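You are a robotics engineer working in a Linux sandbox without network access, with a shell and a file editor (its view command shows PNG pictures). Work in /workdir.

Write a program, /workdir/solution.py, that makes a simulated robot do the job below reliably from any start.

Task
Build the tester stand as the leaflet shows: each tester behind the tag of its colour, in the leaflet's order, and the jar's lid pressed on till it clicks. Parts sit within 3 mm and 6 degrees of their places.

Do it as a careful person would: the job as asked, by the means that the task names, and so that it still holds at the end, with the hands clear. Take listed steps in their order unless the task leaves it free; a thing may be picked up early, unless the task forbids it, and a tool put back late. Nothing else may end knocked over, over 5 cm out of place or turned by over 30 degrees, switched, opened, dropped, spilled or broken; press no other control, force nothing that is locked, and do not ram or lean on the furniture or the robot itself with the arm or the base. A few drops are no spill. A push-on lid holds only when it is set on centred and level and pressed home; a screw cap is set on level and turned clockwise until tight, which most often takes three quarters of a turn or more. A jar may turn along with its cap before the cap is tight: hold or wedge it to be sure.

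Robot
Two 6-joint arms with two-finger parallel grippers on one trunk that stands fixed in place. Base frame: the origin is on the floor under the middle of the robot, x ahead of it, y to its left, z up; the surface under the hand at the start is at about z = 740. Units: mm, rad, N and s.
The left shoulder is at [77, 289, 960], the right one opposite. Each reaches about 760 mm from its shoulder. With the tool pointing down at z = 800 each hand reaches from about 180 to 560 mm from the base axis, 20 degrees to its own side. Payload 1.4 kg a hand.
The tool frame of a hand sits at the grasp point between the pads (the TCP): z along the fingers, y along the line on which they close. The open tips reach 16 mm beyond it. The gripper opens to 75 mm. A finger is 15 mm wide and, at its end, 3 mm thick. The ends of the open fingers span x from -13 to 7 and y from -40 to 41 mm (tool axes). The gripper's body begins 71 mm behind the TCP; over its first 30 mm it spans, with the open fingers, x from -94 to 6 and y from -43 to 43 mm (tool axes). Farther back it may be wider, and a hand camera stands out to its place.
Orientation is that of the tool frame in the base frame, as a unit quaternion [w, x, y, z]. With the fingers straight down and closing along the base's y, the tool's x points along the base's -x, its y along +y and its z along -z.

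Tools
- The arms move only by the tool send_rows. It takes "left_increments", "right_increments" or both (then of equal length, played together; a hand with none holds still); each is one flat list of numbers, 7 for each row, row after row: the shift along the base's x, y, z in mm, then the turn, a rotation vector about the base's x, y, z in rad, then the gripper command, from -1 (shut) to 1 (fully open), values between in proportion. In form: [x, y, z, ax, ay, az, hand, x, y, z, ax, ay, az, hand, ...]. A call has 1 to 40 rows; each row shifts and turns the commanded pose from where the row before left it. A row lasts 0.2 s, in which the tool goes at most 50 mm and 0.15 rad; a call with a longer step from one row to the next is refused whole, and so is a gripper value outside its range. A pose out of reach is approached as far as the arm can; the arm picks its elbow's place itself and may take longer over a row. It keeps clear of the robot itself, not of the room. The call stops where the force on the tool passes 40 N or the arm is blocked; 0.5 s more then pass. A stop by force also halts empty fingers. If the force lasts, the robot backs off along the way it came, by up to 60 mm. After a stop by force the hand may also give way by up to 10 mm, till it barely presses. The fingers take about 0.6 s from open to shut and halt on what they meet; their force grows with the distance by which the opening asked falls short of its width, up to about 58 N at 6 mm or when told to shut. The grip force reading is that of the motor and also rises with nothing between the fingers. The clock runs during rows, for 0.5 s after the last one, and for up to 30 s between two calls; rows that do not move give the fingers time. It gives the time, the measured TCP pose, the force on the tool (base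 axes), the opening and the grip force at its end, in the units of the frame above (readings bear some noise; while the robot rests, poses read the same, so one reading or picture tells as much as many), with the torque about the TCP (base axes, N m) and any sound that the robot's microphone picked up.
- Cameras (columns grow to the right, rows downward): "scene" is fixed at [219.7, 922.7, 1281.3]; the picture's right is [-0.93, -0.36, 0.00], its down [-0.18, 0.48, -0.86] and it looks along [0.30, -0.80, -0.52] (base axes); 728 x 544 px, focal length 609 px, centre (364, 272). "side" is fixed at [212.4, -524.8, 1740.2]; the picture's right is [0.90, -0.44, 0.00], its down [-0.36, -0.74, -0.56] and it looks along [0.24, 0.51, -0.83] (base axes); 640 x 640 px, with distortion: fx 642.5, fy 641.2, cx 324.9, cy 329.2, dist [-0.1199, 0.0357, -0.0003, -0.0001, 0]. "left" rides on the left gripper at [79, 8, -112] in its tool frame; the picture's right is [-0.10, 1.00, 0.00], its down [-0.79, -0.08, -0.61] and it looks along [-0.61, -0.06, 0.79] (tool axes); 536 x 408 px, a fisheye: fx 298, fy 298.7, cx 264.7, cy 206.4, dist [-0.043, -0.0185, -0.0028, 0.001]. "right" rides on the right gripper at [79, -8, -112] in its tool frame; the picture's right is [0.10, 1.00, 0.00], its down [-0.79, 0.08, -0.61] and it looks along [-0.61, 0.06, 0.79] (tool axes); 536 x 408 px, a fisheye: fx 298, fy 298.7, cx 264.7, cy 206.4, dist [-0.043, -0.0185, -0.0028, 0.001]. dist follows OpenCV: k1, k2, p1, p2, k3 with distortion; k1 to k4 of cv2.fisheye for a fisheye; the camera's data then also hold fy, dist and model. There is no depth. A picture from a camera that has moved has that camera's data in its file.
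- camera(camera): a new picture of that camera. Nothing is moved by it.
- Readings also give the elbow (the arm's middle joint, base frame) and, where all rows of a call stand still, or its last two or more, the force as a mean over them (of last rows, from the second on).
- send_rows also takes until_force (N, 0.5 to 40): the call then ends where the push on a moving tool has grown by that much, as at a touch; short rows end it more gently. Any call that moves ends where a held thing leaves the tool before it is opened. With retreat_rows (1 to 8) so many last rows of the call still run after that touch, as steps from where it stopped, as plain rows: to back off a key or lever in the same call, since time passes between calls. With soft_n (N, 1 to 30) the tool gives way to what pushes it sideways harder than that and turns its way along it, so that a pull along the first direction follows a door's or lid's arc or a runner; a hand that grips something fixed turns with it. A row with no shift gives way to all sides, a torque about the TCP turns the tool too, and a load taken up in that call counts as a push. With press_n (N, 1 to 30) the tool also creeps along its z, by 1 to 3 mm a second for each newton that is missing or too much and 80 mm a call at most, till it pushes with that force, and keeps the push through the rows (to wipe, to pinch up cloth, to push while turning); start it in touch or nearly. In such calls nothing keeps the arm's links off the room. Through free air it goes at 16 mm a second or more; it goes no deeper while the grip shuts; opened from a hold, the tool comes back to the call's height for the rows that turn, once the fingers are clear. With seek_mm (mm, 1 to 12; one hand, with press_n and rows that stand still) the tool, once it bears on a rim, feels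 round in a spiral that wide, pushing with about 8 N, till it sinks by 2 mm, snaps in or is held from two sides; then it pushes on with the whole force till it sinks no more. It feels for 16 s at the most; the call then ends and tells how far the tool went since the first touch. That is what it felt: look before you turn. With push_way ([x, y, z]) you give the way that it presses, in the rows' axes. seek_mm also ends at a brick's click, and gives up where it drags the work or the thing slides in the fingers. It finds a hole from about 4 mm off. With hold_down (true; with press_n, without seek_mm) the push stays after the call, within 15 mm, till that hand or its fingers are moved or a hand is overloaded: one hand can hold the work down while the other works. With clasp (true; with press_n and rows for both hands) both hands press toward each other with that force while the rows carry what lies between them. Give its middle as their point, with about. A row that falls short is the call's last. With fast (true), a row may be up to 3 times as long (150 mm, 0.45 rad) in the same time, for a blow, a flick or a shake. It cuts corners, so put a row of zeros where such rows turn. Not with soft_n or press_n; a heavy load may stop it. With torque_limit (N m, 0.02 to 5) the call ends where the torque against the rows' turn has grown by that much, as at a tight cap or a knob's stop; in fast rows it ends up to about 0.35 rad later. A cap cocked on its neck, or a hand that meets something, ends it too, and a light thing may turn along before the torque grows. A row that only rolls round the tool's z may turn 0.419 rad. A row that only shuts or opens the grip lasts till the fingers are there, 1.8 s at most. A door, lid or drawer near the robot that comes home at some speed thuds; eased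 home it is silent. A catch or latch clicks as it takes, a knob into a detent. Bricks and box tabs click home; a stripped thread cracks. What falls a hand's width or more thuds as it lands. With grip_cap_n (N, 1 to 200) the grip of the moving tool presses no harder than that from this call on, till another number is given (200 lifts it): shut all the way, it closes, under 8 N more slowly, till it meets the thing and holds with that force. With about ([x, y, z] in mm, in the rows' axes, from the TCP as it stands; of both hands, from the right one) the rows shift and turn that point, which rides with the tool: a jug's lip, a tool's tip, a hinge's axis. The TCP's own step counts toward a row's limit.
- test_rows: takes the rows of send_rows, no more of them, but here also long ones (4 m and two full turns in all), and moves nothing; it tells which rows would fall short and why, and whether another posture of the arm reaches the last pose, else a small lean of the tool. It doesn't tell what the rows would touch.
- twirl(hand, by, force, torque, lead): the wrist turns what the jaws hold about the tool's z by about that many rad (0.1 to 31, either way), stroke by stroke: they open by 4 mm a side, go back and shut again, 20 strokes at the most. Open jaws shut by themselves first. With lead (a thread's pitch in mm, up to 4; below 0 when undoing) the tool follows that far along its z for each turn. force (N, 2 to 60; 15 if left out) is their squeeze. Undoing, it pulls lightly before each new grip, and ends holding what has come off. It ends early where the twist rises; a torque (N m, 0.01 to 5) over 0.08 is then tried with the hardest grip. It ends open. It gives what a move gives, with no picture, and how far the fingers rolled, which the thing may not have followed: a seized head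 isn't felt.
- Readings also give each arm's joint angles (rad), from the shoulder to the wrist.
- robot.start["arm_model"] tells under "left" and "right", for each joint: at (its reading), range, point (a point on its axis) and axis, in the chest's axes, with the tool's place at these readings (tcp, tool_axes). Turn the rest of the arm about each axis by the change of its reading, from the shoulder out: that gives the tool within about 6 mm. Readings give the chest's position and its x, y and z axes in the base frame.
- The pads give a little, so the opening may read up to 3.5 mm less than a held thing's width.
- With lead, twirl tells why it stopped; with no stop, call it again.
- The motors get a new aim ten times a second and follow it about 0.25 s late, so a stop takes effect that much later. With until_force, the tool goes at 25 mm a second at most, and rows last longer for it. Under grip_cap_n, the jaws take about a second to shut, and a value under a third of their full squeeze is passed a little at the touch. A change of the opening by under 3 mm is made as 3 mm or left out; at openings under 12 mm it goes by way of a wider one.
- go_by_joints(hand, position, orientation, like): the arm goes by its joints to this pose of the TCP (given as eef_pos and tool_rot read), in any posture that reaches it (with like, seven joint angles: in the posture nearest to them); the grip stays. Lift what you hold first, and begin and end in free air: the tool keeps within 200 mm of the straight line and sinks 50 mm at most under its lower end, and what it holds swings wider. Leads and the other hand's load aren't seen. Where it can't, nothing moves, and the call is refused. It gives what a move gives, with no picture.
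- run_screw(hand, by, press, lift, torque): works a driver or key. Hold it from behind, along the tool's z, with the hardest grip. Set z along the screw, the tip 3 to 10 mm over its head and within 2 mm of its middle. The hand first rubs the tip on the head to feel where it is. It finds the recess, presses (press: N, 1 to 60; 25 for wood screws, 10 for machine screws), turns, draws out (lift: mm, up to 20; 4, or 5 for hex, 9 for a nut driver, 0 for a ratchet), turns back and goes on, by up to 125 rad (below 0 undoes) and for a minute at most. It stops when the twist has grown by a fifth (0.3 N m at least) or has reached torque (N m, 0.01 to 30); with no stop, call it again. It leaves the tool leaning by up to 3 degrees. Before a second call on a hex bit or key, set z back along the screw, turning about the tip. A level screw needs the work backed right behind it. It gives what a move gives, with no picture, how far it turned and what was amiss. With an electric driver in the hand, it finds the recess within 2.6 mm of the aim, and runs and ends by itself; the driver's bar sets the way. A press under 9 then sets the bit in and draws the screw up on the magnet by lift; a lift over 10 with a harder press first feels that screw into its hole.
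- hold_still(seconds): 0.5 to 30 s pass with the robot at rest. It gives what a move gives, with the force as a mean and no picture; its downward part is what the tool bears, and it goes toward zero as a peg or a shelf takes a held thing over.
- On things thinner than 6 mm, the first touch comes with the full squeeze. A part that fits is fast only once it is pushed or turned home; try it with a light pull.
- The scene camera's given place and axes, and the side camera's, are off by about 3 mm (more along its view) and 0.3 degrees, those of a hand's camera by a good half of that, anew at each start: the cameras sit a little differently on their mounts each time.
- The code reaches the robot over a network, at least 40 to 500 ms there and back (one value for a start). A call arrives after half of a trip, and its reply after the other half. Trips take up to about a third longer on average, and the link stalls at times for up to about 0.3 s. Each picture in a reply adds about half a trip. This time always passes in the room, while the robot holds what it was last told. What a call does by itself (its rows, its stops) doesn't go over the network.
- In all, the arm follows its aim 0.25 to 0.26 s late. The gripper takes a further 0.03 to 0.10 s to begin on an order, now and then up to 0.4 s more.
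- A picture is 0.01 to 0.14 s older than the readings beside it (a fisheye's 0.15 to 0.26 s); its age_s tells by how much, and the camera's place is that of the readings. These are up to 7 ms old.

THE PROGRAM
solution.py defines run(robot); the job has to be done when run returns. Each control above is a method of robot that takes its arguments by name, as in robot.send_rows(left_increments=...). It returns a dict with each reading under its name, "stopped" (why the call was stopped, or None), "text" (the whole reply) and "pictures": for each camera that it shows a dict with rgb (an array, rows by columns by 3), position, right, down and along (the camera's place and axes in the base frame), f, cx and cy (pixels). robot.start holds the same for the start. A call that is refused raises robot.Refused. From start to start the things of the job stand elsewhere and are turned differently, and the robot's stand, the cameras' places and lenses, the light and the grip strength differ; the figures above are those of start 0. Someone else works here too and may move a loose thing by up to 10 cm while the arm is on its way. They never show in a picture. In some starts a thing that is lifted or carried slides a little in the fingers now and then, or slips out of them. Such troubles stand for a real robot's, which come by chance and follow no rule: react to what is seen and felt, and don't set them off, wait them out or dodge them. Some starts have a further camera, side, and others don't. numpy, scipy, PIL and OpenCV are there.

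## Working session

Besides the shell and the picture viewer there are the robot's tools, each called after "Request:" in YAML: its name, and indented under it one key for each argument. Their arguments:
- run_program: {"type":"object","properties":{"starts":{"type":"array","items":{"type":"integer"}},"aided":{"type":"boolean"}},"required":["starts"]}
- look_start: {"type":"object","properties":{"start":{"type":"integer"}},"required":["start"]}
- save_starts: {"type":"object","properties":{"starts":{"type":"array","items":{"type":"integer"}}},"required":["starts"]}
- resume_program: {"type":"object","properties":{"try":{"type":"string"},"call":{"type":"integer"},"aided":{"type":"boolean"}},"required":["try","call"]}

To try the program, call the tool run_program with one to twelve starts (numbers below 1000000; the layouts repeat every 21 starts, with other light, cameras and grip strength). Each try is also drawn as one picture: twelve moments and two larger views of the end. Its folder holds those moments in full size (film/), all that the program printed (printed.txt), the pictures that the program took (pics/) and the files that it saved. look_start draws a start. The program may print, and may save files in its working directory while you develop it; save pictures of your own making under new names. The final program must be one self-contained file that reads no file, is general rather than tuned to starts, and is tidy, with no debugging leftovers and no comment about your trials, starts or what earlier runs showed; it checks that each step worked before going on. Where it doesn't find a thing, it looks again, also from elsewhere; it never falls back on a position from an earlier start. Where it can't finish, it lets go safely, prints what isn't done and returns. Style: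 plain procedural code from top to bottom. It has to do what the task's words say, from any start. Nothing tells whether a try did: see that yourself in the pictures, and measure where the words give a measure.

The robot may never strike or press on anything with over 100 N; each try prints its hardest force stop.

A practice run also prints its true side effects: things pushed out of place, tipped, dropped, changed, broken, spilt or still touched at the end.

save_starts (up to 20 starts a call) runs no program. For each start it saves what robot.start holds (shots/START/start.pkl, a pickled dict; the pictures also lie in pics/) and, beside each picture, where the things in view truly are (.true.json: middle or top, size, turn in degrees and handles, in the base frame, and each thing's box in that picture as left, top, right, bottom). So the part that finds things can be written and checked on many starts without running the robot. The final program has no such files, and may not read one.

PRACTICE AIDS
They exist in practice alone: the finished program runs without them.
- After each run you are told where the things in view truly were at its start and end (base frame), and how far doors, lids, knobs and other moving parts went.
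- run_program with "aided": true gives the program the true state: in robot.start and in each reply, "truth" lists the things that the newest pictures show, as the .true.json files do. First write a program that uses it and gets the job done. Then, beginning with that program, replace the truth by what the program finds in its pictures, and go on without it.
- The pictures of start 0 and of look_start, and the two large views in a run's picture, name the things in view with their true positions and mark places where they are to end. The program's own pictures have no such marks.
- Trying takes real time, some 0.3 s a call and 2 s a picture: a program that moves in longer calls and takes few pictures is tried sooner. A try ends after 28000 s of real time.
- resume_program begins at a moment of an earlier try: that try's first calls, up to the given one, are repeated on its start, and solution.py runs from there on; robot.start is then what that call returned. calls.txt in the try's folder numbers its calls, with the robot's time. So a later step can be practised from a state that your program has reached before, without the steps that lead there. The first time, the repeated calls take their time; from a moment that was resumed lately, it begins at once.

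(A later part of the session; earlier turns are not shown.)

```bash
cd /workdir && cat src/p4_arm.py src/p5_find.py
```

```text
# --------------------------------------------------------------- clearance
# For this the arm is a cloud of balls: rows of x, y, z and radius.

def finger_balls():
    balls = []
    for z in (13.5, 9, 4, -2, -9, -17, -27, -38, -50):
        inner, outer, back = (np.interp(z, FINGER[:, 0], FINGER[:, k]) for k in (1, 2, 3))
        r = (outer - inner) / 2
        count = 2 + int((6.5 - back - 2 * r) / max(5, 1.5 * r))
        balls += [(x, inner + r, z, r) for x in np.linspace(back + r, 6.5 - r, count)]
    return np.array(balls + [(x, 14, -62, 11) for x in range(-84, 0, 16)])


FINGER_BALLS = finger_balls()
BODY_BALLS = np.array([(x, y, -78, 16) for x in (-79, -55, -32, -9) for y in (-29, -10, 10, 29)]
                      + [(-45, 0, z, 40) for z in (-112, -140, -170)])
CAMERA_BALLS = np.array([(x, 8, -135 + x / 7, 7) for x in range(0, 75, 12)] + [(87, 8, -119, 17)])
FURNITURE = [(shape([box((-300, 178), span(500), (855, 922), 'dark'),
                     box((-300, 110), span(500), (700, 855), 'dark')]), np.eye(4)),
             (shape([box((0, 200), span(330), (0, 330), 'paper')]), shift(720, 120, TABLE) @ turn(y=28))]
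UNKNOWN = shape([box((300, 900), span(700), (TABLE, 915), 'table')]), np.eye(4)


def held(hand):
    return next((name for name in things() if NODES[name]['parent'] == hand), None)


def arm_balls(hand, q, opening=None, load=True):
    T, _, points = chain(hand, q)
    finger = FINGER_BALLS + [0, (ARM[hand]['opening'] if opening is None else opening) / 2, 0, 0]
    mirror = np.array([1, -1, 1, 1])
    balls = [finger, finger * mirror, BODY_BALLS, CAMERA_BALLS * (1 if hand == 'left' else mirror)]
    if load and held(hand):
        node = NODES[held(hand)]
        balls.append(np.insert(apply(node['T'], node['shape']['skin']), 3, 1.0, axis=1))
    balls = np.vstack(balls)
    balls[:, :3] = apply(T, balls[:, :3])
    links = np.vstack([np.linspace(points[1], points[2], 6)[2:], np.linspace(points[2], points[3], 7), points[4]])
    return np.vstack([balls, np.insert(links, 3, 46.0, axis=1)])


def obstacles(*but):
    """What the arms keep clear of; while a tall thing isn't found, that is the whole table."""
    unknown = [UNKNOWN] * any(NODES[name]['lost'] for name in ('plinth', *STOCK))
    return FURNITURE + unknown + [(NODES[name]['shape'], where(name)) for name in things()
                                  if name not in but and lineage(name)[-1] not in HANDS]


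def gap(balls, items, most=50.0):
    """The least room between the balls and the items or the table."""
    centres, radii = balls[:, :3], balls[:, 3]
    least = min(most, (centres[:, 2] - radii).min() - TABLE)
    for form, W in items:
        local = (centres - W[:3, 3]) @ W[:3, :3]
        near = norm(local - np.clip(local, form['low'], form['high'])) - radii < least
        for solid in form['solids'] if near.any() else []:
            least = min(least, (distance(solid, local[near]) - radii[near]).min())
    return least


def ball_gap(a, b):
    squares = (a[:, :3] ** 2).sum(1)[:, None] + (b[:, :3] ** 2).sum(1) - 2 * a[:, :3] @ b[:, :3].T
    return (np.sqrt(np.maximum(squares, 0)) - a[:, 3:] - b[:, 3]).min()


def other(hand):
    return HANDS[1 - HANDS.index(hand)]


def room_along(hand, path):
    items, rest = obstacles(), arm_balls(other(hand), joints(other(hand)))
    clouds = [arm_balls(hand, q) for q in path]
    return np.array([min(gap(balls, items, 30), ball_gap(balls, rest) - 15) for balls in clouds])


# ------------------------------------------------------------------ motion

STIFFNESS = np.array([80, 80, 80, 10, 10, 10]) * 1000.0
WEIGHT = dict(side=0.9, step=0.9, board=0.6, tester=0.5, cup=0.8, jar=0.6)


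class Trouble(Exception):
    """A step that did not work."""


def take_readings(reply):
    ROBOT['reply'] = reply
    for hand, arm in ARM.items():
        w, *v = reply[hand + '_tool_rot']
        arm['pose'] = pose(reply[hand + '_eef_pos'], rot(2 * np.arctan2(norm(v), w) * unit(v)))
        angles = np.array(reply[hand + '_joint angles'])[JOINTS]
        arm['read'] = solve(hand, offset(hand) @ arm['pose'], angles, arm['stops'])[0]
        arm['opening'] = reply[hand + '_opening']


def connect(robot):
    """Sets up the arms and the cameras from the first readings."""
    start = robot.start
    ROBOT.update(link=robot, fixed=[camera for camera in start['pictures'] if camera not in HANDS])
    chest = pose(start['chest position'], np.array(start['chest axes']).T)
    for hand in HANDS:
        model = start['arm_model'][hand]
        u, _, v = np.linalg.svd(np.array(model['tool_axes']).T)
        ARM[hand] = dict(
            chest=chest, tool=pose(model['tcp'], u @ v), base=apply(chest, model['point'][0]),
            axis=unit(np.array(model['axis'])[JOINTS]), point=np.array(model['point'])[JOINTS],
            at=np.array(model['at'])[JOINTS], range=np.array(model['range'])[JOINTS].T,
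            sag=np.zeros(6), lag=np.array([4.5, 15.5, 6, 7, 9, 6]) / 1000, grip=1.0)
        ARM[hand]['stops'] = ARM[hand]['range'] + [[-0.2], [0.2]]
        put('mount ' + hand, None, chest, spread(12, 12, 12, 0.01, 0.01, 0.01))
        put(hand, None, np.zeros(6), np.diag(np.radians([1.2, 0.7, 0.7, 3, 3, 3]) ** 2))
    take_readings(start)
    for hand, arm in ARM.items():
        arm.update(command=arm['pose'], looked=arm['read'])
        constrain((twist(shift(*-arm['pose'][:3, 3])) @ leverage(hand))[:3], np.zeros(3), [6, 6, 6])
    for camera, pic in start['pictures'].items():
        if camera in HANDS:
            ARM[camera]['bracket'] = inv(ARM[camera]['pose']) @ camera_pose(pic)
            put('camera ' + camera, camera, ARM[camera]['bracket'], spread(2, 2, 2, 0.25, 0.25, 0.25))
            fit(dict(pic, node='camera ' + camera), [camera + ' +', camera + ' -'])
        else:
            put('camera ' + camera, None, camera_pose(pic), spread(3, 3, 5, 0.35, 0.35, 0.35))


def check_hold(hand):
    """Notes when what the hand held has slipped out."""
    arm, name = ARM[hand], held(hand)
    if name and arm['opening'] < 0.8 * arm['hold'] - 0.5:
        W = where(name)
        put(name, None, shift(*W[:2, 3], TABLE) @ turn(z=yaw_of(W)), on_surface(1, 1))
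        NODES[name]['lost'] = True
        raise Trouble(f'the {name} slipped out of the fingers')


def send(hand, commands, grips=None, **options):
    """Plays joint commands, one to a row. Returns whether all of them ran."""
    arm, rows = ARM[hand], []
    low, high = arm['range'] + [[0.02, 0.02, 0.4, 0.02, 0.02, 0.02], [-0.02] * 6]
    for q, grip in zip(commands, grips or itertools.repeat(arm['grip'])):
        A, B = arm['command'], inv(offset(hand)) @ chain(hand, np.clip(q, low, high))[0]
        step = np.r_[B[:3, 3] - A[:3, 3], rotvec(B[:3, :3] @ A[:3, :3].T)]
        count = 1 + int(max(norm(step[:3]) / 49, norm(step[3:]) / 0.148))
        rows += [[*(step / count).tolist(), float(grip)]] * count
        arm.update(command=B, grip=grip)
    for first in range(0, len(rows), 40):
        reply = ROBOT['link'].send_rows(**{hand + '_increments': sum(rows[first:first + 40], [])}, **options)
        take_readings(reply)
        halted = reply['stopped'] or 'short' in reply['text']
        if halted:
            arm['command'] = arm['pose']
        check_hold(hand)
        if halted:
            return False
    return True


def spring(hand, q, force, point=None):
    """The command's offset that makes the tool push with a force at a point."""
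    return jacobian(hand, q, point)[1][:3].T @ force / STIFFNESS


def bearing_load(hand, q):
    name = held(hand)
    if not name:
        return 0.0
    node = NODES[name]
    middle = apply(chain(hand, q)[0] @ node['T'], (node['shape']['low'] + node['shape']['high']) / 2)
    return spring(hand, q, WEIGHT.get(name.split()[0], 0.0) * UP, middle)


def drive(hand, path, offsets=None):
    """Follows true joint angles. In free air (no offsets) it learns the joints' lag."""
    arm, commands = ARM[hand], []
    way, mark = np.zeros(6), joints(hand)
    for k, q in enumerate(path):
        moves = abs(q - mark) > 0.0012
        way, mark = np.where(moves, np.sign(q - mark), way), np.where(moves, q, mark)
        commands.append(q - NODES[hand]['T'] + arm['sag'] + arm['lag'] * way + bearing_load(hand, q)
                        + (0 if offsets is None else offsets[k]))
    done = send(hand, commands)
    if done and offsets is None:
        short = np.clip(path[-1] - joints(hand), -0.02, 0.02) * abs(way)
        arm['sag'] += 0.3 * short
        arm['lag'] = np.clip(arm['lag'] + 0.06 * short * way, 0.002, 0.03)
    return done


def eased(count):
    return (1 - np.cos(np.pi * np.arange(1, count + 1) / count)) / 2


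def joint_path(hand, poses):
    path = [joints(hand)]
    for T in poses:
        path.append(solve(hand, T, path[-1])[0])
    return path[1:]


def glide(hand, goal, step=12.0):
    """Moves the tool along a straight line."""
    start = where(hand)
    mm, degrees = apart(start, goal)
    count = 1 + int(max(mm / step, degrees / 4))
    return drive(hand, joint_path(hand, [blend(start, goal, f) for f in eased(count)]))


def settle(hand, goal, within=1.0, tries=3):
    for _ in range(tries):
        mm, degrees = apart(where(hand), nearest(hand, goal))
        if mm < within and degrees < 0.7 * within:
            break
        glide(hand, goal)


def joint_leg(hand, a, b, speed=1.0):
    ends = [chain(hand, a + f * (b - a))[0] for f in (0, 0.5, 1)]
    mm, degrees = np.add(apart(*ends[:2]), apart(*ends[1:]))
    return [a + f * (b - a) for f in eased(2 + int(max(mm / 28, degrees / 5) / speed))]


def raised(hand, q, height, draw):
    """The posture q lifted to a height, and drawn in by draw or as far as that needs."""
    T = chain(hand, q)[0]
    inward = unit((ARM[hand]['base'] - T[:3, 3]) * [1, 1, 0])
    for back in draw + np.array([0, 20, 50, 100]):
        lifted, miss = solve(hand, pose(max(0, height - T[2, 3]) * UP + back * inward) @ T, q)
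        if miss < 1 and slack(hand, lifted) > 0:
            break
    return lifted


def travel(hand, goal):
    """Goes to a pose, over whatever is in the way."""
    start, (end, miss) = joints(hand), solve(hand, goal)
    if miss > 45:
        raise Trouble('a pose is out of reach')
    ends = np.array([where(hand)[:3, 3], goal[:3, 3]])
    routes = []
    for rise, draw in itertools.product((0, 40, 80, 130, 180, 240, 300), (0, 120)):
        stops = [start, *(raised(hand, q, ends[:, 2].min() + rise, draw) for q in (start, end)), end]
        legs = [(a, b) for a, b in zip(stops, stops[1:]) if abs(a - b).max() > 0.003] or [(start, end)]
        path = [start] + [q for a, b in legs for q in joint_leg(hand, a, b)]
        room, at = room_along(hand, path), np.array([chain(hand, q)[0][:3, 3] for q in path])
        needed = np.minimum(28, (room[[0, -1]] - 4 + 0.15 * norm(at[:, None] - ends)).min(1))
        routes.append(((room - needed).min(), path[1:]))
        if routes[-1][0] >= 0:
            break
    margin, path = max(routes, key=lambda route: route[0])
    if margin < -16:
        raise Trouble('there is no free way')
    if not drive(hand, path) and apart(where(hand), goal)[0] > 40:
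        raise Trouble('the arm was stopped on its way')


def set_fingers(hand, opening, **options):
    """Takes the strain off the arm, then moves the fingers."""
    arm = ARM[hand]
    rest = arm['read'] + arm['sag']
    grip = min(1.0, opening / 37.5 - 1)
    send(hand, [rest] * 3, [arm['grip'], grip, grip], **options)


# ---------------------------------------------------------- finding things

STOCK = {
    'left tray': {'side 1': (-55, 45, 90), 'side 2': (-55, 88, 90), 'board': (0, 0, 0)},
    'right tray': {
        'tester purple': (-70, 0, 0), 'tester red': (0, 0, 0), 'tester green': (70, 0, 0),
        'tester orange': (-70, 60, 0), 'tester yellow': (0, 60, 0), 'tester blue': (70, 60, 0),
        'tag red': (-70, -114, 0), 'tag green': (0, -114, 0), 'tag orange': (70, -114, 0),
        'tag yellow': (-70, -154, 0), 'tag purple': (0, -154, 0), 'tag blue': (70, -154, 0)}}
SOCKET_FLOOR, TRAY_FLOOR = 8.0, 6.0
ROUND = ('tester', 'cup', 'jar', 'lid')


def kind_of(name):
    return name.split()[0]


def declare_things():
    """Makes a node for each thing; none of them is found yet."""
    for name in ('right tray', 'left tray', 'plinth', 'jar', 'lid', 'cup', 'step 1', 'step 2'):
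        put(name, None, shift(z=TABLE), on_surface(1, 1))
        NODES[name].update(lost=True, seen=False)
    for tray, parts in STOCK.items():
        for name, (x, y, yaw) in parts.items():
            put(name, tray, shift(x, y, SOCKET_FLOOR) @ turn(z=yaw), spread(0.4, 0.4, 0.2, 0.3, 0.3, 0.3), True)


def over(name, points, margin=0.0):
    """Which points of the table lie under a thing."""
    local, form = apply(inv(where(name)), np.c_[points, np.full(len(points), TABLE)]), NODES[name]['shape']
    return ((local > form['low'] - margin) & (local < form['high'] + margin))[:, :2].all(1)


def floor_under(points, name):
    """What a thing would stand on at these points: a tray, the table (None), or 'taken'."""
    floors = np.full(len(points), None)
    for tray in STOCK:
        if tray in things() and tray != name:
            floors[over(tray, points)] = 'taken' if name in ('plinth', *STOCK) else tray
    for thing in things():
        if thing not in STOCK and name not in lineage(thing) and lineage(thing)[-1] not in HANDS:
            floors[over(thing, points, 10)] = 'taken'
    return floors


def height_of(floor):
    return TABLE + TRAY_FLOOR * (floor in STOCK)


def alone(name, floor):
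    """The scenery with nothing but a thing on its floor."""
    return {key: (NODES[key]['shape'], where(key)) for key in family(name) + [floor] * bool(floor)}


def guesses(pic, name, centre, reach, postures):
    """Likely poses of a thing within a box, best first, by a coarse match of its edges."""
    form, C = NODES[name]['shape'], where(pic['node'])
    step = np.clip(norm(form['high'] - form['low']) / 28, 3.5, 9)
    grid = np.stack(np.meshgrid(*(np.arange(c - r, c + r + 1, step) for c, r in zip(centre, reach))), -1).reshape(-1, 2)
    floors, rays = floor_under(grid, name), np.c_[grid, np.full(len(grid), TABLE + form['high'][2] / 2 + 6)] - C[:3, 3]
    shown = inside(pic, project(pic, rays @ C[:3, :3]), -30) & (unit(rays) @ C[:3, 2] > 0.4) & (floors != 'taken')
    if kind_of(name) in ROUND:
        shown &= cast(scenery().values(), C[:3, 3], unit(rays))[0] > norm(rays) - 20
    tiles = (grid - grid[0]) // (0.4 * np.median(norm(rays))) @ [1, 100] + 0.5 * floors.astype(bool)
    memory, found = remember(), []
    for tile in np.unique(tiles[shown]):
        mine = shown & (tiles == tile)
        floor = floors[mine][0]
        spots = np.c_[grid[mine], np.full(mine.sum(), height_of(floor))]
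        middle = spots[norm(spots - spots.mean(0)).argmin()]
        blur = float(np.clip(round(0.7 * step * pic['f'] / norm(middle - C[:3, 3])), 1.5, 7))
        for posture in postures:
            NODES[name].update(parent=None, T=pose(middle) @ posture, lost=False)
            s = edge_samples(dict(pic, wide=True), family(name), alone(name, floor), 4.0)
            if len(s['item']) < 8:
                continue
            s = subset(s, np.argsort(-s['sure'] * RNG.random(len(s['sure'])))[:90])
            points = (apply(inv(C), s['point']) + ((spots - middle) @ C[:3, :3])[:, None]).astype(np.float32)
            pixels = project(pic, points)
            score = edge_scores(pic, s, pixels, blur) * inside(pic, pixels).mean(1)
            found += [(score[k], pose(spots[k]) @ posture) for k in np.argsort(-score)[:12] if score[k] > 0.25]
    restore(memory)
    best = []
    for _, W in sorted(found, key=lambda guess: -guess[0]):
        if len(best) < 6 and all(max(apart(W, V)[0] / (3 * step), apart(W, V)[1] / 20) > 1 for V in best):
            best.append(W)
    return best


def standing(name, yaws=(-180, 180)):
    step = 360 if kind_of(name) in ROUND else 5
    return [turn(z=yaw) for yaw in np.arange(*yaws, step)]


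def try_guess(pic, name, W):
    """Fits a lost thing from a guess. Returns how well it is seen there, and the filter's state."""
    memory, share = remember(), 0.0
    rise = W[2, 3] - height_of(floor_under(W[None, :2, 3], name)[0])
    for _ in range(2):
        restore(memory)
        floor, flat = floor_under(W[None, :2, 3], name)[0], np.kron(np.eye(2), W[:3, :3].T)
        if floor == 'taken':
            return 0.0, memory
        W = pose((*W[:2, 3], height_of(floor) + rise), W[:3, :3])
        put(name, floor, inv(where(floor)) @ W, flat @ on_surface(6, 4) @ flat.T)
        NODES[name].update(lost=False, seen=True)
        share, W = fit(pic, family(name), 0.3), where(name)
        if share < 0.3:
            break
    shown = len(edge_samples(pic, family(name), scenery())['item'])
    whole = len(edge_samples(dict(pic, wide=True), family(name), alone(name, floor))['item'])
    state = remember()
    restore(memory)
    log('   guess', name, six(W)[[0, 1, 5]].round(), round(share, 2), shown, whole)
    return share * min(1, shown / max(0.65 * whole, 25)), state


def turn_if_reversed(pic, name):
    """A step or the plinth looks nearly the same when turned round; this keeps the better way."""
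    if kind_of(name) not in ('plinth', 'step'):
        return False
    ahead, reverse = (try_guess(pic, name, where(name) @ turn(z=yaw)) for yaw in (0, 180))
    if reverse[0] > max(ahead[0], 0.6):
        restore(reverse[1])
    return reverse[0] > max(ahead[0], 0.6)


def search(pic, name, centre, reach, postures):
    """Looks for a lost thing in one picture and returns whether it was found."""
    best = 0.0, None
    for W in [where(name)] * NODES[name]['seen'] + guesses(pic, name, centre, reach, postures):
        if best[0] < 0.88:
            best = max(best, try_guess(pic, name, W), key=lambda outcome: outcome[0])
    if best[0] > 0.78:
        restore(best[1])
        turn_if_reversed(pic, name)
    return best[0] > 0.78


def hunting_ground(name):
    """The middle and the half size of the part of the table where a thing is looked for first."""
    if NODES[name]['seen']:
        return where(name)[:2, 3], np.array([125.0, 125.0])
    if name in ('cup', 'jar', 'lid'):
        return where('left tray' if name == 'cup' else 'right tray')[:2, 3], np.array([150.0, 150.0])
    x, y, *reach = {'right tray': (590, -220, 100, 170), 'left tray': (560, 420, 100, 170),
                    'plinth': (500, 100, 130, 180)}.get(name, (420, 380, 190, 200))
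    return np.array([x, y], float), np.array(reach, float)


def find(name):
    """Looks for a lost thing with the fixed cameras, and with a hand's from several places."""
    centre, reach = hunting_ground(name)
    postures = standing(name, (-120, -59) if name in STOCK else (-180, 180))
    views = [(0, 0), *ROBOT['fixed'], (-0.7, -0.4), (0.3, 0.7), (0.3, -0.7), (-0.7, 0.7)]
    if kind_of(name) not in ROUND:
        views.sort(key=lambda view: view not in ROBOT['fixed'])
    for count, view in enumerate(views):
        camera = view
        if view not in ROBOT['fixed']:
            spot = np.r_[centre + view * reach, TABLE + 15]
            camera = min(HANDS, key=lambda hand: norm(spot - ARM[hand]['base']) + 1000 * bool(held(hand)))
            watch(camera, spot + list(itertools.product((-90, 0, 90), (-90, 0, 90), [0])),
                  stay=-1 if any(view) else 0.03, slant=1.2)
        if search(look(camera), name, centre, reach + 100 * (count > 2), postures):
            return


def find_lost(*needed):
    """Finds these things and what they stand on, where they are lost."""
    for name in [link for name in needed for link in lineage(name)[::-1]]:
        if NODES[name]['lost']:
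            find(name)
        if NODES[name]['lost']:
            raise Trouble(f'the {name} cannot be found')


def expect(camera, name):
    """Looks at a thing; if it, or what it stands on, is not where it was, that counts as lost."""
    pic, root = look(camera, name), lineage(name)[-1]
    if UNSEEN < pic['share'][name] < 0.5:
        NODES[root if root in pic['astray'] else name]['lost'] = True
        raise Trouble(f'the {name} is not where it was')
    return pic
```

```bash
cd /workdir && cat src/p6_plan.py src/p7_hand.py
```

```text
# ------------------------------------------------------- places and grasps

SLOT_FLOOR, WELL_FLOOR, TAG_FLOOR, TESTER_FLOOR = 8.0, 10.0, 7.0, 6.0


def build_order():
    """The leaflet's steps: the part, the hand, what it goes into and its place there."""
    jobs = [('side 1', 'left', 'plinth', shift(95, 28, SLOT_FLOOR)),
            ('side 2', 'left', 'plinth', shift(-95, 28, SLOT_FLOOR)),
            ('step 1', 'left', 'plinth', shift(0, -7, SLOT_FLOOR + 42)),
            ('step 2', 'left', 'plinth', shift(0, 43, SLOT_FLOOR + 76)),
            ('board', 'left', 'plinth', shift(0, 78, SLOT_FLOOR + 127))]
    for kind, y, z in (('tag', -16.2, TAG_FLOOR), ('tester', 7, TESTER_FLOOR)):
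        jobs += [(f'{kind} {colour}', 'right', f'step {2 - k // 3}', shift(58 * (k % 3 - 1), y, z))
                 for k, colour in enumerate(COLOURS)]
    return jobs + [('cup', 'left', 'plinth', shift(-84, -65, WELL_FLOOR)),
                   ('jar', 'right', 'plinth', shift(84, -65, WELL_FLOOR)),
                   ('lid', 'right', 'jar', shift(z=32))]


BASES = {name: base for name, _, base, _ in build_order()}
PLACES = {name: place for name, _, _, place in build_order()}
FRAME = ('side 1', 'side 2', 'step 1', 'step 2', 'board')
WIDTH = dict(side=20, step=48, board=4, tag=36, tester=18, cup=40, jar=40, lid=42)


# How each kind of part enters its seat: the corner that leads, the tilt about
# x and y that puts it lowest, how far from the rim it is aimed, the depth.
ENTRY = dict(
    side=((4, 60), (-3, 6), (-3, -3.5), 20 - SLOT_FLOOR),
    step=((95, 0), (0, 3), (0, 0), 14),
    board=((0, -2), (8, 0), (0, 3.5), 28),
    tag=((18, 1.5), (-12, 5), (-3.5, -3.5), 16 - TAG_FLOOR),
    tester=((0, -12.4), (10, 0), (0, 4.5), 16 - TESTER_FLOOR),
    cup=((20, 0), (0, 6), (-5, 0), 20 - WELL_FLOOR),
    jar=((0, 20), (-6, 0), (0, -5), 20 - WELL_FLOOR),
    lid=((0, 20), (-6, 0), (0, 4), 10))


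def frame_lean():
    """By how much (rad) the sides lean along the plinth."""
    return np.mean([rotvec(NODES[name]['T'][:3, :3])[1] for name in FRAME[:2]])


def sway(name):
    """How far (mm) a part of the frame moves along the plinth as the sides lean by one rad."""
    return PLACES[name][2, 3] - SLOT_FLOOR if name in FRAME else 0.0


def seat_of(name):
    """Where a part goes, with the things that carry it as they stand."""
    return where(BASES[name]) @ shift(x=sway(name) and sway(name) * frame_lean()) @ PLACES[name]


def entry_pose(name, height, tilted=1.0, inside=1.0):
    """The part on its way in, with its leading corner at a height over the seat's floor."""
    corner, tilt, inset, _ = ENTRY[kind_of(name)]
    return (seat_of(name) @ shift(*np.add(corner, np.multiply(inset, inside)), height)
            @ turn(*np.multiply(tilt, tilted)) @ shift(*np.negative(corner)))


def ideal_seat(name):
    return where(name) if name == 'plinth' else ideal_seat(BASES[name]) @ PLACES[name]


def grasps(kind):
    """Tool poses in a part's frame, each with a cost."""
    if kind == 'side':
        return [(shift(0, 50, z) @ pointing(heading, tilt), abs(z - 108) / 10 + abs(tilt - 30) / 10)
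                for heading in (0, 180) for z in (108, 122, 136) for tilt in range(20, 71, 10)]
    if kind == 'step':
        return [(turn(z=heading) @ shift(x, 0, 19) @ pointing(0, tilt), abs(x) / 10 + abs(tilt - 15) / 10)
                for heading in (0, 180) for x in (-20, 0) for tilt in (-10, 0, 15, 25, 35)]
    if kind == 'board':
        return [(turn(z=heading) @ shift(x, 0, 48) @ pointing(0, tilt), abs(x) / 15 + abs(tilt - 10) / 10)
                for heading in (0, 180) for x in (0, 20, 40, 60) for tilt in (0, 4, 8, 13, 20)]
    if kind == 'tag':
        return [(shift(z=28) @ pointing(heading, tilt), abs(tilt - 20) / 10)
                for heading in (90, -90) for tilt in (0, 10, 20, 30, 40, 50)]
    height, best = dict(tester=(64, 25), cup=(52, 20), jar=(32, 15), lid=(18.5, 0))[kind]
    return [(shift(z=height) @ pointing(0, tilt), abs(tilt - best) / 10) for tilt in (0, 10, 20, 25, 30, 40, 50)]


def backed_off(T, mm):
    """A tool pose drawn back, half along the fingers and half upward."""
    return pose(mm * unit(UP - T[:3, 2])) @ T


def merit(hand, T, opening, items):
    """How comfortably the hand reaches a pose: below zero, it does not."""
    heading = np.degrees(np.arctan2(-T[0, 1], T[1, 1]))
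    off = abs(wrap(heading - bearing(hand, T[:3, 3])))
    if off > 125:
        return -100.0
    q, miss = solve(hand, T)
    if miss > 22:
        return -30 - miss
    (back, back_miss), (lifted, lift_miss) = solve(hand, backed_off(T, 30), q), solve(hand, shift(z=25) @ T, q)
    free = min(slack(hand, posture) for posture in (q, back, lifted))
    balls = np.vstack([arm_balls(hand, posture, opening, False) for posture in (q, back)])
    tips = (balls[:, :3] - T[:3, 3]) @ T[:3, 2] > -5
    room = min(gap(balls[~tips], items, 14) - 3, 3 * gap(balls[tips], items, 4))
    strain = 0.7 * miss + 0.1 * (back_miss + lift_miss) + 8 * max(0, 0.9 - back[2], 0.9 - q[2]) + off / 100
    return min(room, 60 * free, 10) + 2 * min(room, 0) - strain


def best_turn(hand, name, poses, grasp):
    """The merit of holding a part at some poses with a grasp, and the turn that a round one gets for it."""
    kind, items, best = kind_of(name), obstacles(name), (-1000.0, 0.0)
    ahead = bearing(hand, poses[0][:3, 3]) - yaw_of(poses[0] @ grasp @ turn(y=180))
    for spin in ahead + np.arange(-120, 121, 12) if kind in ROUND else [0.0]:
        worst = 100.0
        for W in poses:
            if worst > best[0]:
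                worst = min(worst, merit(hand, W @ turn(z=spin) @ grasp, WIDTH[kind] + 9, items))
        best = max(best, (worst, spin))
    return best


def placing(hand, name, grasp):
    return best_turn(hand, name, [seat_of(name), entry_pose(name, min(12, ENTRY[kind_of(name)][3]))], grasp)


def choose_grasp(hand, name):
    """A grasp with which a part can be both picked and placed."""
    options = []
    for grasp, cost in grasps(kind_of(name)):
        at_pick, spin = best_turn(hand, name, [where(name)], grasp)
        at_place = placing(hand, name, grasp)[0] if at_pick > -30 else -50
        options.append((min(at_pick, at_place) + 0.2 * max(at_pick, at_place) - cost, turn(z=spin) @ grasp, at_pick, at_place))
    return max(options, key=lambda option: option[0])


# ---------------------------------------------------------------- handling

def park(hand):
    side = 1 if hand == 'left' else -1
    goal = shift(330, 420 * side, 1000) @ pointing(0, 0)
    if apart(where(hand), goal)[0] > 60:
        travel(hand, goal)


def view_merit(hand, T, points, busy, slant):
    """How well a hand at T sees points past the balls of the busy arm; slant is the cost of a flat view."""
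    q, miss = solve(hand, T)
    if miss > 1 or slack(hand, q) < 0.1:
        return -10.0
    balls, C = arm_balls(hand, q), T @ NODES['camera ' + hand]['T']
    room = min(gap(balls, obstacles(), 40), ball_gap(balls, busy) - 25)
    rays, ranges, centres = unit(points - C[:3, 3]), norm(points - C[:3, 3]), busy[:, :3] - C[:3, 3]
    along = rays @ centres.T
    hidden = ((norm(centres) ** 2 - along ** 2 < busy[:, 3] ** 2) & (along < ranges[:, None] - 10)).any(1)
    fingers = [(SHAPES['finger +'], T @ shift(y=37)), (SHAPES['finger -'], T @ shift(y=-37)), (SHAPES['palm'], T)]
    hidden |= cast(obstacles() + fingers, C[:3, 3], rays)[0] < ranges - 10
    hidden |= (abs(rays @ C[:3, 0]) > 0.68) | (abs(rays @ C[:3, 1]) > 0.58)
    return 1 - hidden.mean() - ranges.mean() / 700 - slant * (1 + rays[:, 2].mean()) + min(room - 35, 0) / 15


def watch(hand, points, busy_poses=(), stay=0.12, slant=0.0):
    """Puts a free hand where its camera sees points, clear of the other hand's poses."""
    worker, middle = other(hand), points.mean(0)
    postures = [solve(worker, T)[0] for T in busy_poses] or [joints(worker)]
    busy = np.vstack([arm_balls(worker, q, load=False) for q in postures])
    options = [(view_merit(hand, where(hand), points, busy, slant) + stay, None)]
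    for off, tilt, far in itertools.product(range(-60, 61, 20), (0, 15, 30, 45), (220, 280, 350, 430)):
        T = pointing(bearing(hand, middle) + off, tilt)
        T[:3, 3] = middle - apply(T, NODES['camera ' + hand]['T'][:3, 3] + far * unit([-0.27, 0, 1]))
        options.append((view_merit(hand, T, points, busy, slant), T))
    score, T = max(options, key=lambda option: option[0])
    log('watch', hand, round(score, 2), None if T is None else six(T))
    if T is not None:
        travel(hand, T)
    if ARM[hand]['opening'] < 70:
        set_fingers(hand, 75)


def grip(hand, name, grasp, opening, width, hover=18, squeeze=200):
    """Closes the fingers on a thing; grasp is the tool's pose in the thing's frame."""
    travel(hand, backed_off(where(name) @ grasp, hover + 25))
    if turn_if_reversed(expect(hand, name), name):
        raise Trouble(f'the {name} lies the other way round')
    if abs(ARM[hand]['opening'] - opening) > 2:
        set_fingers(hand, opening)
    glide(hand, backed_off(where(name) @ grasp, hover))
    expect(hand, name)
    settle(hand, backed_off(where(name) @ grasp, hover))
    glide(hand, where(name) @ grasp, 6)
    set_fingers(hand, 0, grip_cap_n=squeeze)
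    log('shut', six(inv(where(name) @ grasp) @ where(hand)), ARM[hand]['opening'])
    ARM[hand]['hold'] = ARM[hand]['opening']
    if not max(1.0, width - 4) < ARM[hand]['hold'] < width + 2:
        let_go(hand, opening)
        loosen(name, on_surface(4, 3))
        raise Trouble(f'the fingers missed the {name}')


def let_go(hand, opening):
    set_fingers(hand, opening)
    glide(hand, backed_off(where(hand), 50), 8)


def squared(name, grasp):
    """Notes that the fingers have centred and squared a part."""
    A = twist(grasp)
    loosen(name, A @ spread(0.5, 1, 0.5, 3, 1, 2) @ A.T)
    H, E = np.zeros((3, len(BELIEF['cov']))), NODES[name]['T'] @ grasp
    H[:, NODES[name]['states']] = twist(inv(grasp))[[1, 3, 5]]
    constrain(H, -np.r_[E[1, 3], rotvec(E[:3, :3])[[0, 2]]], [0.4, 0.012, 0.03])


HOVER = dict(side=30, step=22, board=30, tag=22, tester=28, cup=35, jar=30, lid=18)


def pick(hand, name):
    kind = kind_of(name)
    score, grasp, at_pick, at_place = choose_grasp(hand, name)
    log('PICK', name, np.array([score, at_pick, at_place]), grasp[:3, 3], np.degrees(np.arccos(-grasp[2, 2])).round())
    askew = solve(hand, shift(z=10) @ where(name) @ grasp)[1] > 5
    grip(hand, name, grasp, WIDTH[kind] + 9, WIDTH[kind], HOVER[kind], 10 if askew else 200)
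    hang(name, hand)
    glide(hand, shift(z=ENTRY[kind][3] + 14) @ where(hand), 5)
    if askew:
        set_fingers(hand, 0, grip_cap_n=200)
    squared(name, grasp)


def unsteady_frame(degrees):
    """The sides have play in their slots, and the whole frame can lean with them."""
    mode = np.zeros(len(BELIEF['cov']))
    for name in FRAME:
        if NODES[name]['parent'] == 'plinth':
            mode[NODES[name]['states']] = sway(name), 0, 0, 0, kind_of(name) == 'side', 0
            loosen(name, spread(0.1, 0.05, 0.02, 0.02, 0.2 * (kind_of(name) == 'side'), 0.02))
    BELIEF['cov'] += np.outer(mode, mode) * np.radians(degrees) ** 2


def note_seated(name):
    put(name, BASES[name], inv(where(BASES[name])) @ seat_of(name), spread(0.3, 0.2, 0.1, 0.1, 0.3, 0.1), True)


def tool_for(name, W):
    return W @ turn(z=ROBOT['spin']) @ inv(NODES[name]['T'])


def play(hand, name, keys):
    """Leads a held part through keys: rows, pose, force and the point it acts at (seat's axes)."""
    seat, poses, forces, points = seat_of(name), [], [], []
    last = (where(name) @ turn(z=-ROBOT['spin']), np.zeros(3), np.array(keys[0][3], float))
    for rows, W, force, point in keys:
        for f in np.arange(1, rows + 1) / rows:
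            poses.append(blend(last[0], W, f))
            forces.append(seat[:3, :3] @ (last[1] + f * (force - last[1])))
            points.append(apply(poses[-1], last[2] + f * (point - last[2])))
        last = W, np.array(force, float), np.array(point, float)
    path = joint_path(hand, [tool_for(name, W) for W in poses])
    return drive(hand, path, [spring(hand, *row) for row in zip(path, forces, points)])


def seat_error(name):
    return inv(seat_of(name)) @ where(name) @ turn(z=-ROBOT['spin'])


def proud(name):
    """How far (mm) the highest part of a thing's foot is above its seat."""
    form = NODES[name]['shape']
    foot = form['skin'][form['skin'][:, 2] < form['low'][2] + 0.1]
    return apply(seat_error(name), foot)[:, 2].max() - form['low'][2]


def circling(name):
    """Keys that work a part home. The frame follows it, so the circles are as wide as its play."""
    play_x = 0.08 * sway(name) + 2 * (name in FRAME[2:])
    return [(2 + int(play_x / 4), seat_of(name) @ shift(x=play_x * np.cos(a)),
             (2.5 * np.cos(a), 2 * np.sin(a), -3), (0, 0, 0)) for a in np.radians(np.arange(180, 720, 90))]


def aim(hand, name, height):
    """Brings a held part just over its seat, by the pictures of both hands."""
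    glide(hand, tool_for(name, entry_pose(name, height + 1)), 6)
    pics = [look(camera, name) for camera in (other(hand), hand)]
    if all('plinth' in pic['astray'] for pic in pics):
        NODES['plinth']['lost'] = True
        raise Trouble('the stand is not where it was')
    settle(hand, tool_for(name, entry_pose(name, height)), 0.8)
    log('aimed', six(inv(entry_pose(name, height)) @ where(name) @ turn(z=-ROBOT['spin'])))


def feel_in(hand, name):
    """Sets the leading corner down, draws it against the rim, then rights the part and presses it."""
    corner, _, inset, depth = ENTRY[kind_of(name)]
    lead, bias = np.r_[corner, 0], -2.0 * np.r_[np.sign(inset), 0]
    home = seat_of(name), -3 * UP, (0, 0, 0)
    rim = depth - 10 * (name == 'board')
    play(hand, name, [(4, entry_pose(name, depth - 2), (0, 0, 0), lead),
                      (2, entry_pose(name, rim - 2), -2.0 * UP, lead),
                      (5, entry_pose(name, rim - 3, 1, 0), bias - 2.0 * UP, lead),
                      (6, entry_pose(name, depth / 3, 0, 0), 0.5 * bias - 2.5 * UP, 0.5 * lead), (3, *home)])
    log('pressed', six(seat_error(name)), proud(name).round(1))
    if proud(name) > 1:
        play(hand, name, [(1, *home), *circling(name), (3, *home)])
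        log('wiggled', six(seat_error(name)), proud(name).round(1))
    return proud(name) < 3.5


def insert(hand, name):
    depth, skin_points = ENTRY[kind_of(name)][3], NODES[name]['shape']['skin']
    ROBOT['spin'] = placing(hand, name, inv(NODES[name]['T']))[1]
    hover = entry_pose(name, depth + 6)
    watch(other(hand), apply(hover, skin_points[skin_points[:, 2] < 20]),
          [tool_for(name, shift(z=z) @ hover) for z in (-depth, 40)])
    above = tool_for(name, shift(z=25) @ hover)
    travel(hand, above if solve(hand, above)[1] < 1 else shift(z=-13) @ above)
    loosen(name, spread(0.5, 0.5, 0.5, 0.5, 0.5, 0.5))
    look(hand, name)
    for _ in range(3):
        aim(hand, name, depth + 5)
        checkpoint(name + ' aim')
        if feel_in(hand, name):
            play(hand, name, [(4, ideal_seat(name) @ shift(z=seat_error(name)[2, 3]), -0.5 * UP, (0, 0, 0))])
            return
        set_fingers(hand, 0)
        glide(hand, shift(z=depth + 6 - seat_error(name)[2, 3]) @ where(hand), 5)
        unsteady_frame(2)
        loosen(name, spread(0.5, 0.5, 0.5, 0.5, 0.5, 0.5))
    raise Trouble(f'the {name} does not go in')


def press_lid(hand):
    """Presses the lid on, harder each time, until it clicks."""
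    for force in (14, 24, 33):
        here = where('lid') @ turn(z=-ROBOT['spin'])
        level = seat_of('lid') @ shift(z=seat_error('lid')[2, 3])
        play(hand, 'lid', [(6, level, -force * UP, (0, 0, 0)), (4, level, -force * UP, (0, 0, 0))])
        heard = ROBOT['reply']['text']
        log('press', force, six(seat_error('lid')), ROBOT['reply'][hand + '_contact_force'])
        if 'click' in heard:
            return
    raise Trouble('the lid does not click')


def release(hand, name):
    """Lets go of a part in its seat and checks by the pictures that it sits there."""
    set_fingers(hand, 0)
    log('relaxed', six(seat_error(name)))
    hang(name, BASES[name])
    NODES[name]['socket'] = True
    loosen(name, spread(1, 1, 2, 1.5, 1.5, 1))
    let_go(hand, WIDTH[kind_of(name)] + 9)
    unsteady_frame(2)
    share = max(look(camera, name)['share'][name] for camera in (other(hand), hand))
    error = seat_error(name)
    log('DONE', name, six(error), 'lean', np.degrees(frame_lean()).round(1), true_error(name))
    if share < 0.5:
        NODES[name]['lost'] = True
        raise Trouble(f'the {name} is not where it was put')
    if norm(error[:2, 3]) > 3 or proud(name) > 2.8:
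        raise Trouble(f'the {name} does not sit in its place')
    note_seated(name)
```

```bash
cd /workdir && cat src/p8_drag.py src/p9_job.py src/dev.py dev/r5.py dev/r2.py; cat b.sh lg.sh tools/ed.py
```

```text
# ----------------------------------------------- bringing the plinth in reach
# The plinth is too heavy to lift. A hand pinches the wall beside a slot and
# slides it; value iteration over x, y and yaw chooses the strokes.

GRID_LOW, GRID_STEP, GRID_SIZE = np.array([245, -130, -180.0]), np.array([15, 15, 10.0]), (27, 32, 36)
HANDLES = [np.array([x, y, 26.5]) for x in (-107.1, 107.1) for y in (-18, 76)]
STAGES = (25, 50, 75, 100, 125, 150)
FRICTION = dict(force=15.5, radius=135.0)


def cell(states):
    index = np.round((states - GRID_LOW) / GRID_STEP).astype(int)
    return np.ravel_multi_index(index.T, GRID_SIZE, ('clip', 'clip', 'wrap'))


def turned(states, x, y):
    """The points at x and y on plinths that stand at x, y and yaw."""
    c, s = np.cos(np.radians(states[:, 2])), np.sin(np.radians(states[:, 2]))
    return states[:, :2] + np.c_[c * x - s * y, s * x + c * y]


def crowding(states):
    """What it costs for the plinth to come near other things or the table's edge."""
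    free, origin = np.ones((500, 500), np.uint8), np.array([0, -400])
    free[:, :60], free[:, 358:] = 0, 0
    for name in things():
        if name != 'plinth' and NODES[name]['parent'] is None:
            outline = (apply(where(name), NODES[name]['shape']['skin'])[:, :2] - origin) / 2
            cv2.fillConvexPoly(free, cv2.convexHull(outline.astype(np.int32)), 0)
    field = 2 * (cv2.distanceTransform(free, cv2.DIST_L2, 5) - cv2.distanceTransform(1 - free, cv2.DIST_L2, 5))
    room = np.full(len(states), 60.0)
    for f, side in itertools.product(np.linspace(-1, 1, 15), (-1, 1)):
        for x, y in ((115 * f, 95 * side), (115 * side, 95 * f)):
            column, row = np.clip((turned(states, x, y) - origin) / 2, 0, 499).astype(int).T
            room = np.minimum(room, field[row, column])
    return (np.maximum(48 - room, 0) / 26) ** 3


def misplacement(states):
    """What it costs for the plinth to be off the spot between the trays where both hands reach it."""
    y = np.clip(np.mean([where(tray)[1, 3] for tray in STOCK]) - 10, 30, 145)
    off = np.c_[states[:, :2] - (412 - y / 9, y), wrap(states[:, 2] + 45)]
    return ((off / (15, 35, 11)) ** 4).sum(1)


def plinth_state():
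    return np.array([[*where('plinth')[:2, 3], yaw_of(where('plinth'))]])


def can_pinch(states, handle):
    """A rough test of reach, for each hand and each way round."""
    at, answers = turned(states, *handle[:2]), []
    for hand, flip in itertools.product(HANDS, (90, -90)):
        out, heading = at - ARM[hand]['base'][:2], np.radians(states[:, 2] + flip)
        way = np.c_[np.cos(heading), np.sin(heading)]
        ahead = (way * unit(out)).sum(1)
        wrist = np.where(ahead > 0.3, -50, 45)[:, None] * way
        answers.append((ahead > -0.25) & (abs(norm(out + wrist) - 355) < 150)
                       & (at[:, 0] + np.minimum(wrist, -85 * way)[:, 0] > 225))
    return np.array(answers)


def slide(handle, way, length):
    """The plinth's motion, in its own frame, when a handle is drawn along a line.

    Gives x, y and yaw for every 5 mm, and the force that this takes.
    """
    state, course, forces = np.zeros((1, 3)), [], []
    for _ in range(length // 5):
        lever = (turned(state, -handle[1], handle[0]) - state[:, :2])[0] / FRICTION['radius']
        move = np.linalg.solve(np.eye(2) + np.outer(lever, lever), way)
        state = state + 5 * np.r_[move, np.degrees(lever @ move / FRICTION['radius'])]
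        course.append(state[0])
        forces.append(FRICTION['force'] * move / np.sqrt(move @ way))
    return np.array(course), np.array(forces)


STROKES = [(k, np.array([np.cos(a), np.sin(a)]), length) for k in range(len(HANDLES))
           for a in np.radians(range(0, 360, 20)) for length in STAGES]


def stroke_ends(states):
    """For each stroke, its handle and the states in which it ends."""
    for k, way, length in STROKES:
        if length == STAGES[0]:
            course = slide(HANDLES[k], way, STAGES[-1])[0]
        x, y, yaw = course[length // 5 - 1]
        yield k, length, np.c_[turned(states, x, y), states[:, 2] + yaw]


def stroke_table(states, crowd, reach):
    """For each stroke from each state: its cost and the cell in which it ends."""
    costs, ends = [], []
    for k, length, end in stroke_ends(states):
        if length == STAGES[0]:
            cost, able = np.ones(len(states)), reach[k][:, cell(states)]
        end = cell(end)
        cost, able = cost + 0.08 + 0.4 * crowd[end], able & reach[k][:, end]
        costs.append(np.where(able.any(0), cost, 1e6).astype(np.float32))
        ends.append(end.astype(np.int32))
    return np.array(costs), np.array(ends)


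def plan_strokes():
    """The strokes that are worth making from where the plinth stands, best first."""
    grid = GRID_LOW + GRID_STEP * np.indices(GRID_SIZE).reshape(3, -1).T
    crowd, reach = crowding(grid), [can_pinch(grid, handle) for handle in HANDLES]
    costs, ends = stroke_table(grid, crowd, reach)
    value = (misplacement(grid) + crowd).astype(np.float32)
    for _ in range(14):
        onward = (costs + value[ends]).min(0)
        value = np.minimum(value, onward)
    costs, ends = stroke_table(plinth_state(), crowd, reach)
    states = np.vstack([plinth_state()] + [end for _, _, end in stroke_ends(plinth_state())])
    staying = misplacement(states) + crowding(states)
    total = costs[:, 0] + np.minimum(onward[ends[:, 0]], staying[1:])
    worth = min(staying[0] - 0.5, total.min() + 10)
    return [STROKES[k] for k in np.argsort(total) if total[k] < worth]


def stroke_poses(handle, way, length):
    """The plinth's poses along a stroke, and the forces on it."""
    W, (course, forces) = where('plinth'), slide(handle, way, length)
    return [W] + [W @ shift(x, y) @ turn(z=yaw) for x, y, yaw in course], forces @ W[:3, :2].T


def choose_pinch(handle, poses):
    options, items = [], obstacles('plinth')
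    for hand, heading, tilt in itertools.product(HANDS, (90, -90), (0, 15, 30, 40)):
        grasp = pose(handle) @ pointing(heading, tilt)
        worst = min(merit(hand, W @ grasp, 21, items) for W in poses[::5])
        options.append((worst - tilt / 30, worst, hand, grasp))
    return max(options, key=lambda option: option[0])[1:]


def drag(hand, grasp, poses, forces):
    grip(hand, 'plinth', grasp, 21, 16)
    moved = where(hand) @ inv(poses[0] @ grasp)
    path = joint_path(hand, [moved @ W @ grasp for W in poses[:1] * 3 + poses[2::2] + poses[-1:] * 3])
    forces = [0.4 * forces[0], 0.8 * forces[0], forces[0], *forces[1::2], 0.8 * forces[-1], 0.4 * forces[-1], 0 * UP]
    hang('plinth', hand)
    drive(hand, path, [spring(hand, q, force) for q, force in zip(path, forces)])
    set_fingers(hand, 0)
    W = where('plinth')
    put('plinth', None, shift(*W[:2, 3], TABLE) @ turn(z=yaw_of(W)), on_surface(8, 5))
    let_go(hand, 21)
    expect(hand, 'plinth')
    start, goal, end = ((W @ grasp)[:3, 3] for W in (poses[0], poses[-1], where('plinth')))
    FRICTION['force'] = np.clip(FRICTION['force'] + 0.1 * (goal - end) @ unit(goal - start), 11, 22)
    log('friction', FRICTION['force'])


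def stroke():
    """Makes the best stroke that a hand can reach; returns whether there was one."""
    for k, way, length in plan_strokes():
        poses, forces = stroke_poses(HANDLES[k], way, length)
        worst, hand, grasp = choose_pinch(HANDLES[k], poses)
        if worst > 1:
            log('STROKE', hand, k, length, six(poses[0])[[0, 1, 5]], six(poses[-1])[[0, 1, 5]])
            park(other(hand))
            drag(hand, grasp, poses, forces)
            return True
    return False


def bring_plinth():
    for _ in range(20):
        try:
            find_lost('plinth')
            if not stroke():
                break
        except Trouble as why:
            log('TROUBLE', why)
    find_lost('plinth')
    if misplacement(plinth_state())[0] > 100:
        raise Trouble('the plinth could not be brought within reach')


# ----------------------------------------------------------------- the job

def build(hand, name):
    """Puts one part in its place, starting again from wherever a trouble leaves it."""
    for _ in range(6):
        try:
            find_lost(BASES[name], name)
            if not held(hand):
                pick(hand, name)
            insert(hand, name)
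            if name == 'lid':
                checkpoint('lid on')
                press_lid(hand)
            release(hand, name)
            return
        except Trouble as why:
            log('TROUBLE', why)
            last = why
    raise last


def survey():
    for name in [name for name, node in NODES.items() if node['lost']]:
        find(name)


# ---------------------------------------------------------------- dev only
import pickle,time,os,json
np.set_printoptions(precision=2,suppress=True,linewidth=200)
DEV=dict(calls=0,pics=0,t0=time.time())
class Link:
    def __init__(s,robot): s.r=robot;s.start=robot.start;s.Refused=robot.Refused
    def __getattr__(s,k):
        def f(**kw):
            DEV['calls']+=1;r=getattr(s.r,k)(**kw)
            if 'truth' in r:DEV['truth']=r['truth']
            if k!='camera' and (r.get('stopped') or 'short' in r['text']):log('!!',r['stopped'],[l for l in r['text'].split('\n') if 'short' in l])
            if k!='camera':[log('KEY',x,r[x]) for x in r if not any(w in x for w in('left','right','chest')) and x not in('t','stopped','text','pictures','truth')]
            if k!='camera' and any(w in r['text'] for w in('sound','click','thud','heard')):log('SOUND',[l for l in r['text'].split('\n') if any(w in l for w in('sound','click','thud','heard'))])
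            return r
        return f
def log(*a):
    with open('log.txt','a') as f:print('[%d %ds]'%(DEV['calls'],time.time()-DEV['t0']),*a,file=f)
def overlay(pic,names=None,k=1.5):
    it=scenery();s=edge_samples(pic,names or things(),it);d,q=find_edges(pic,s,2)
    im=cv2.resize(pic['rgb'][...,::-1],None,fx=k,fy=k,interpolation=cv2.INTER_CUBIC);im=np.clip(im*1.2,0,255).astype(np.uint8)
    for u,dd,qq in zip(s['pixel'],d,q):
        cv2.circle(im,tuple(np.round(((u+.5)*k-.5)*16).astype(int)),10,(0,255,0) if qq>0 and abs(dd)<1 else (0,0,255),-1,cv2.LINE_AA,4)
    return np.ascontiguousarray(im[::-1,::-1]) if pic.get('model')=='fisheye' else im
def state():
    return dict(nodes={n:{k:v for k,v in d.items() if k!='shape'} for n,d in NODES.items()},cov=BELIEF['cov'],arm=ARM,robot={k:v for k,v in ROBOT.items() if k not in('link','reply')},calls=DEV['calls'])
def load_state(st):
    NODES.clear();ARM.clear()
    for n,d in st['nodes'].items():NODES[n]=dict({'socket':d['parent'] is not None and n.split()[0] not in('step','cup','jar','lid'),**d},shape=SHAPES.get(n if n in SHAPES else n.split()[0]))
    BELIEF['cov']=st['cov'];[put('mount '+h,None,st['arm'][h]['chest'],spread(.1,.1,.1,.01,.01,.01)) for h in HANDS if 'mount '+h not in NODES];ARM.update(st['arm']);[a.setdefault('bracket',a.get('mount')) for a in ARM.values()];ROBOT.update(st['robot']);DEV['calls']=st['calls']
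def checkpoint(tag):
    pickle.dump(state(),open('ck_%s.pkl'%tag.replace(' ','_'),'wb'));log('== checkpoint',tag,'call',DEV['calls'])
_look=look
def look(camera,*wanted,**kw):
    before=pickle.dumps(state());t=time.process_time();pic=_look(camera,*wanted,**kw)
    pickle.dump(dict(before=pickle.loads(before),after=state(),pic={k:v for k,v in pic.items() if isinstance(k,str)},wanted=wanted,truth=DEV.get('truth')),open('look_%04d.pkl'%DEV['calls'],'wb'))
    log('look',camera,{str(k):round(float(v),2) for k,v in pic['share'].items()},'%.1fs'%(time.process_time()-t))
    return pic
def six(T): return np.r_[T[:3,3],np.degrees(rotvec(T[:3,:3]))]
def from_truth(tr):
    P=lambda t:shift(*t['centre'][:2],t['foot_top_z'][0])@turn(z=t['yaw'])
    g=lambda n:[P(t) for t in tr if n in t['name']]
    declare_things()
    for n,T in (('plinth',g('plinth')[0]),('left tray',g('name board')[0]@shift(z=-8)),('right tray',g('red tester')[0]@shift(z=-8))):
        put(n,None,T,on_surface(1,1));NODES[n]['lost']=False
    for n,T in zip(('step 1','step 2'),sorted(g('wooden'),key=lambda T:T[0,3])):
        par='left tray' if T[2,3]>743 else None;put(n,par,inv(where(par))@T,on_surface(1,1));NODES[n]['lost']=False
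def true_error(name):
    tr=DEV.get('truth') or [];P=lambda t:shift(*t['centre'][:2],t['foot_top_z'][0])@turn(z=t['yaw'])
    pl=[P(t) for t in tr if 'plinth' in t['name']]
    if not pl:return None
    c=[(norm(np.array(t['centre'])[:2]-where(name)[:2,3])+abs(t['foot_top_z'][0]-where(name)[2,3]),k) for k,t in enumerate(tr) if all(w in t['name'] or w.isdigit() for w in name.split())]
    if not c:return None
    t=tr[min(c)[1]];return six(inv(pl[0]@inv(where('plinth'))@ideal_seat(name))@P(t))[[0,1,2,5]],t['tilt']
_send=send
def send(hand,commands,grips=None,**kw):
    a=ARM[hand];q0=a['read'].copy();r=_send(hand,commands,grips,**kw)
    with open('sends.pkl','ab') as f:pickle.dump(dict(call=DEV['calls'],hand=hand,q0=q0,cmd=np.array(commands),q1=a['read'].copy(),held=held(hand),by=sys._getframe(2).f_code.co_name,force=ROBOT['reply'][hand+'_contact_force']),f)
    return r
import sys
def resume(robot,path):
    ROBOT['link']=Link(robot);load_state(pickle.load(open('/workdir/runs/'+path,'rb')));ROBOT['reply']=robot.start
def report():
    tr=DEV['start truth'] or [];P=lambda t:shift(*t['centre'][:2],t['foot_top_z'][0])@turn(z=t['yaw'])
    o=[]
    for n,key,T in (('plinth','plinth',np.eye(4)),('left tray','name board',shift(z=8)),('right tray','red tester',shift(z=8)),('step 1','wooden',np.eye(4)),('step 2','wooden',np.eye(4))):
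        c=[apart(where(n)@T,P(t)) for t in tr if key in t['name']]
        o.append(n[:2]+(' %d/%d'%min(c) if c and not NODES[n]['lost'] else ' --'))
    for n in ('cup','jar','lid'):o.append('%s %s %s'%(n,(NODES[n]['parent'] or 'T')[0],'--' if NODES[n]['lost'] else NODES[n]['T'][:2,3].round().astype(int).tolist()))
    log('FOUND',' | '.join(o))
def run(robot):
    DEV['start truth']=robot.start.get('truth')
    connect(Link(robot));declare_things()
    try:
        survey();report();checkpoint('found')
        bring_plinth();checkpoint('dragged')
        for name,hand,_,_ in build_order():
            build(hand,name);checkpoint(name)
    except Trouble as e:log('GAVE UP',e)
def run(robot):
    resume(robot,'017_start10/ck_step_2.pkl')
    try:
        for name,hand,_,_ in build_order()[4:-1]:
            build(hand,name);checkpoint(name)
    except Trouble as e:log('GAVE UP',e)
#!/bin/sh
cat src/p[0-9]*.py src/dev.py "$@" > solution.py && python -c "import ast;ast.parse(open('solution.py').read())"
#!/bin/sh
# lg.sh RUN[_startN] PATTERN-to-drop [from-call]
grep -hEv "KEYS|${2:-checkpoint}" runs/$1*/log.txt | sed -E "s/  +/ /g; s/\[ /[/g; s/ \]/]/g; s/array//; s/[{}']//g; s/ [0-9.]+s$//; s/^\[([0-9]+) [0-9]+s\]/\1/; s/([0-9]\.[0-9])[0-9]+/\1/g" | awk -v f=${3:-0} '$1>=f' | cut -c1-150
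def sub(f,a,b):
    f='/workdir/src/'+f;s=open(f).read();assert s.count(a)==1,(f,a,s.count(a));open(f,'w').write(s.replace(a,b))
def cut(f,a,b,new):
    f='/workdir/src/'+f;s=open(f).read();i=s.index(a);j=s.index(b,i) if b else len(s);open(f,'w').write(s[:i]+new+s[j:])
```

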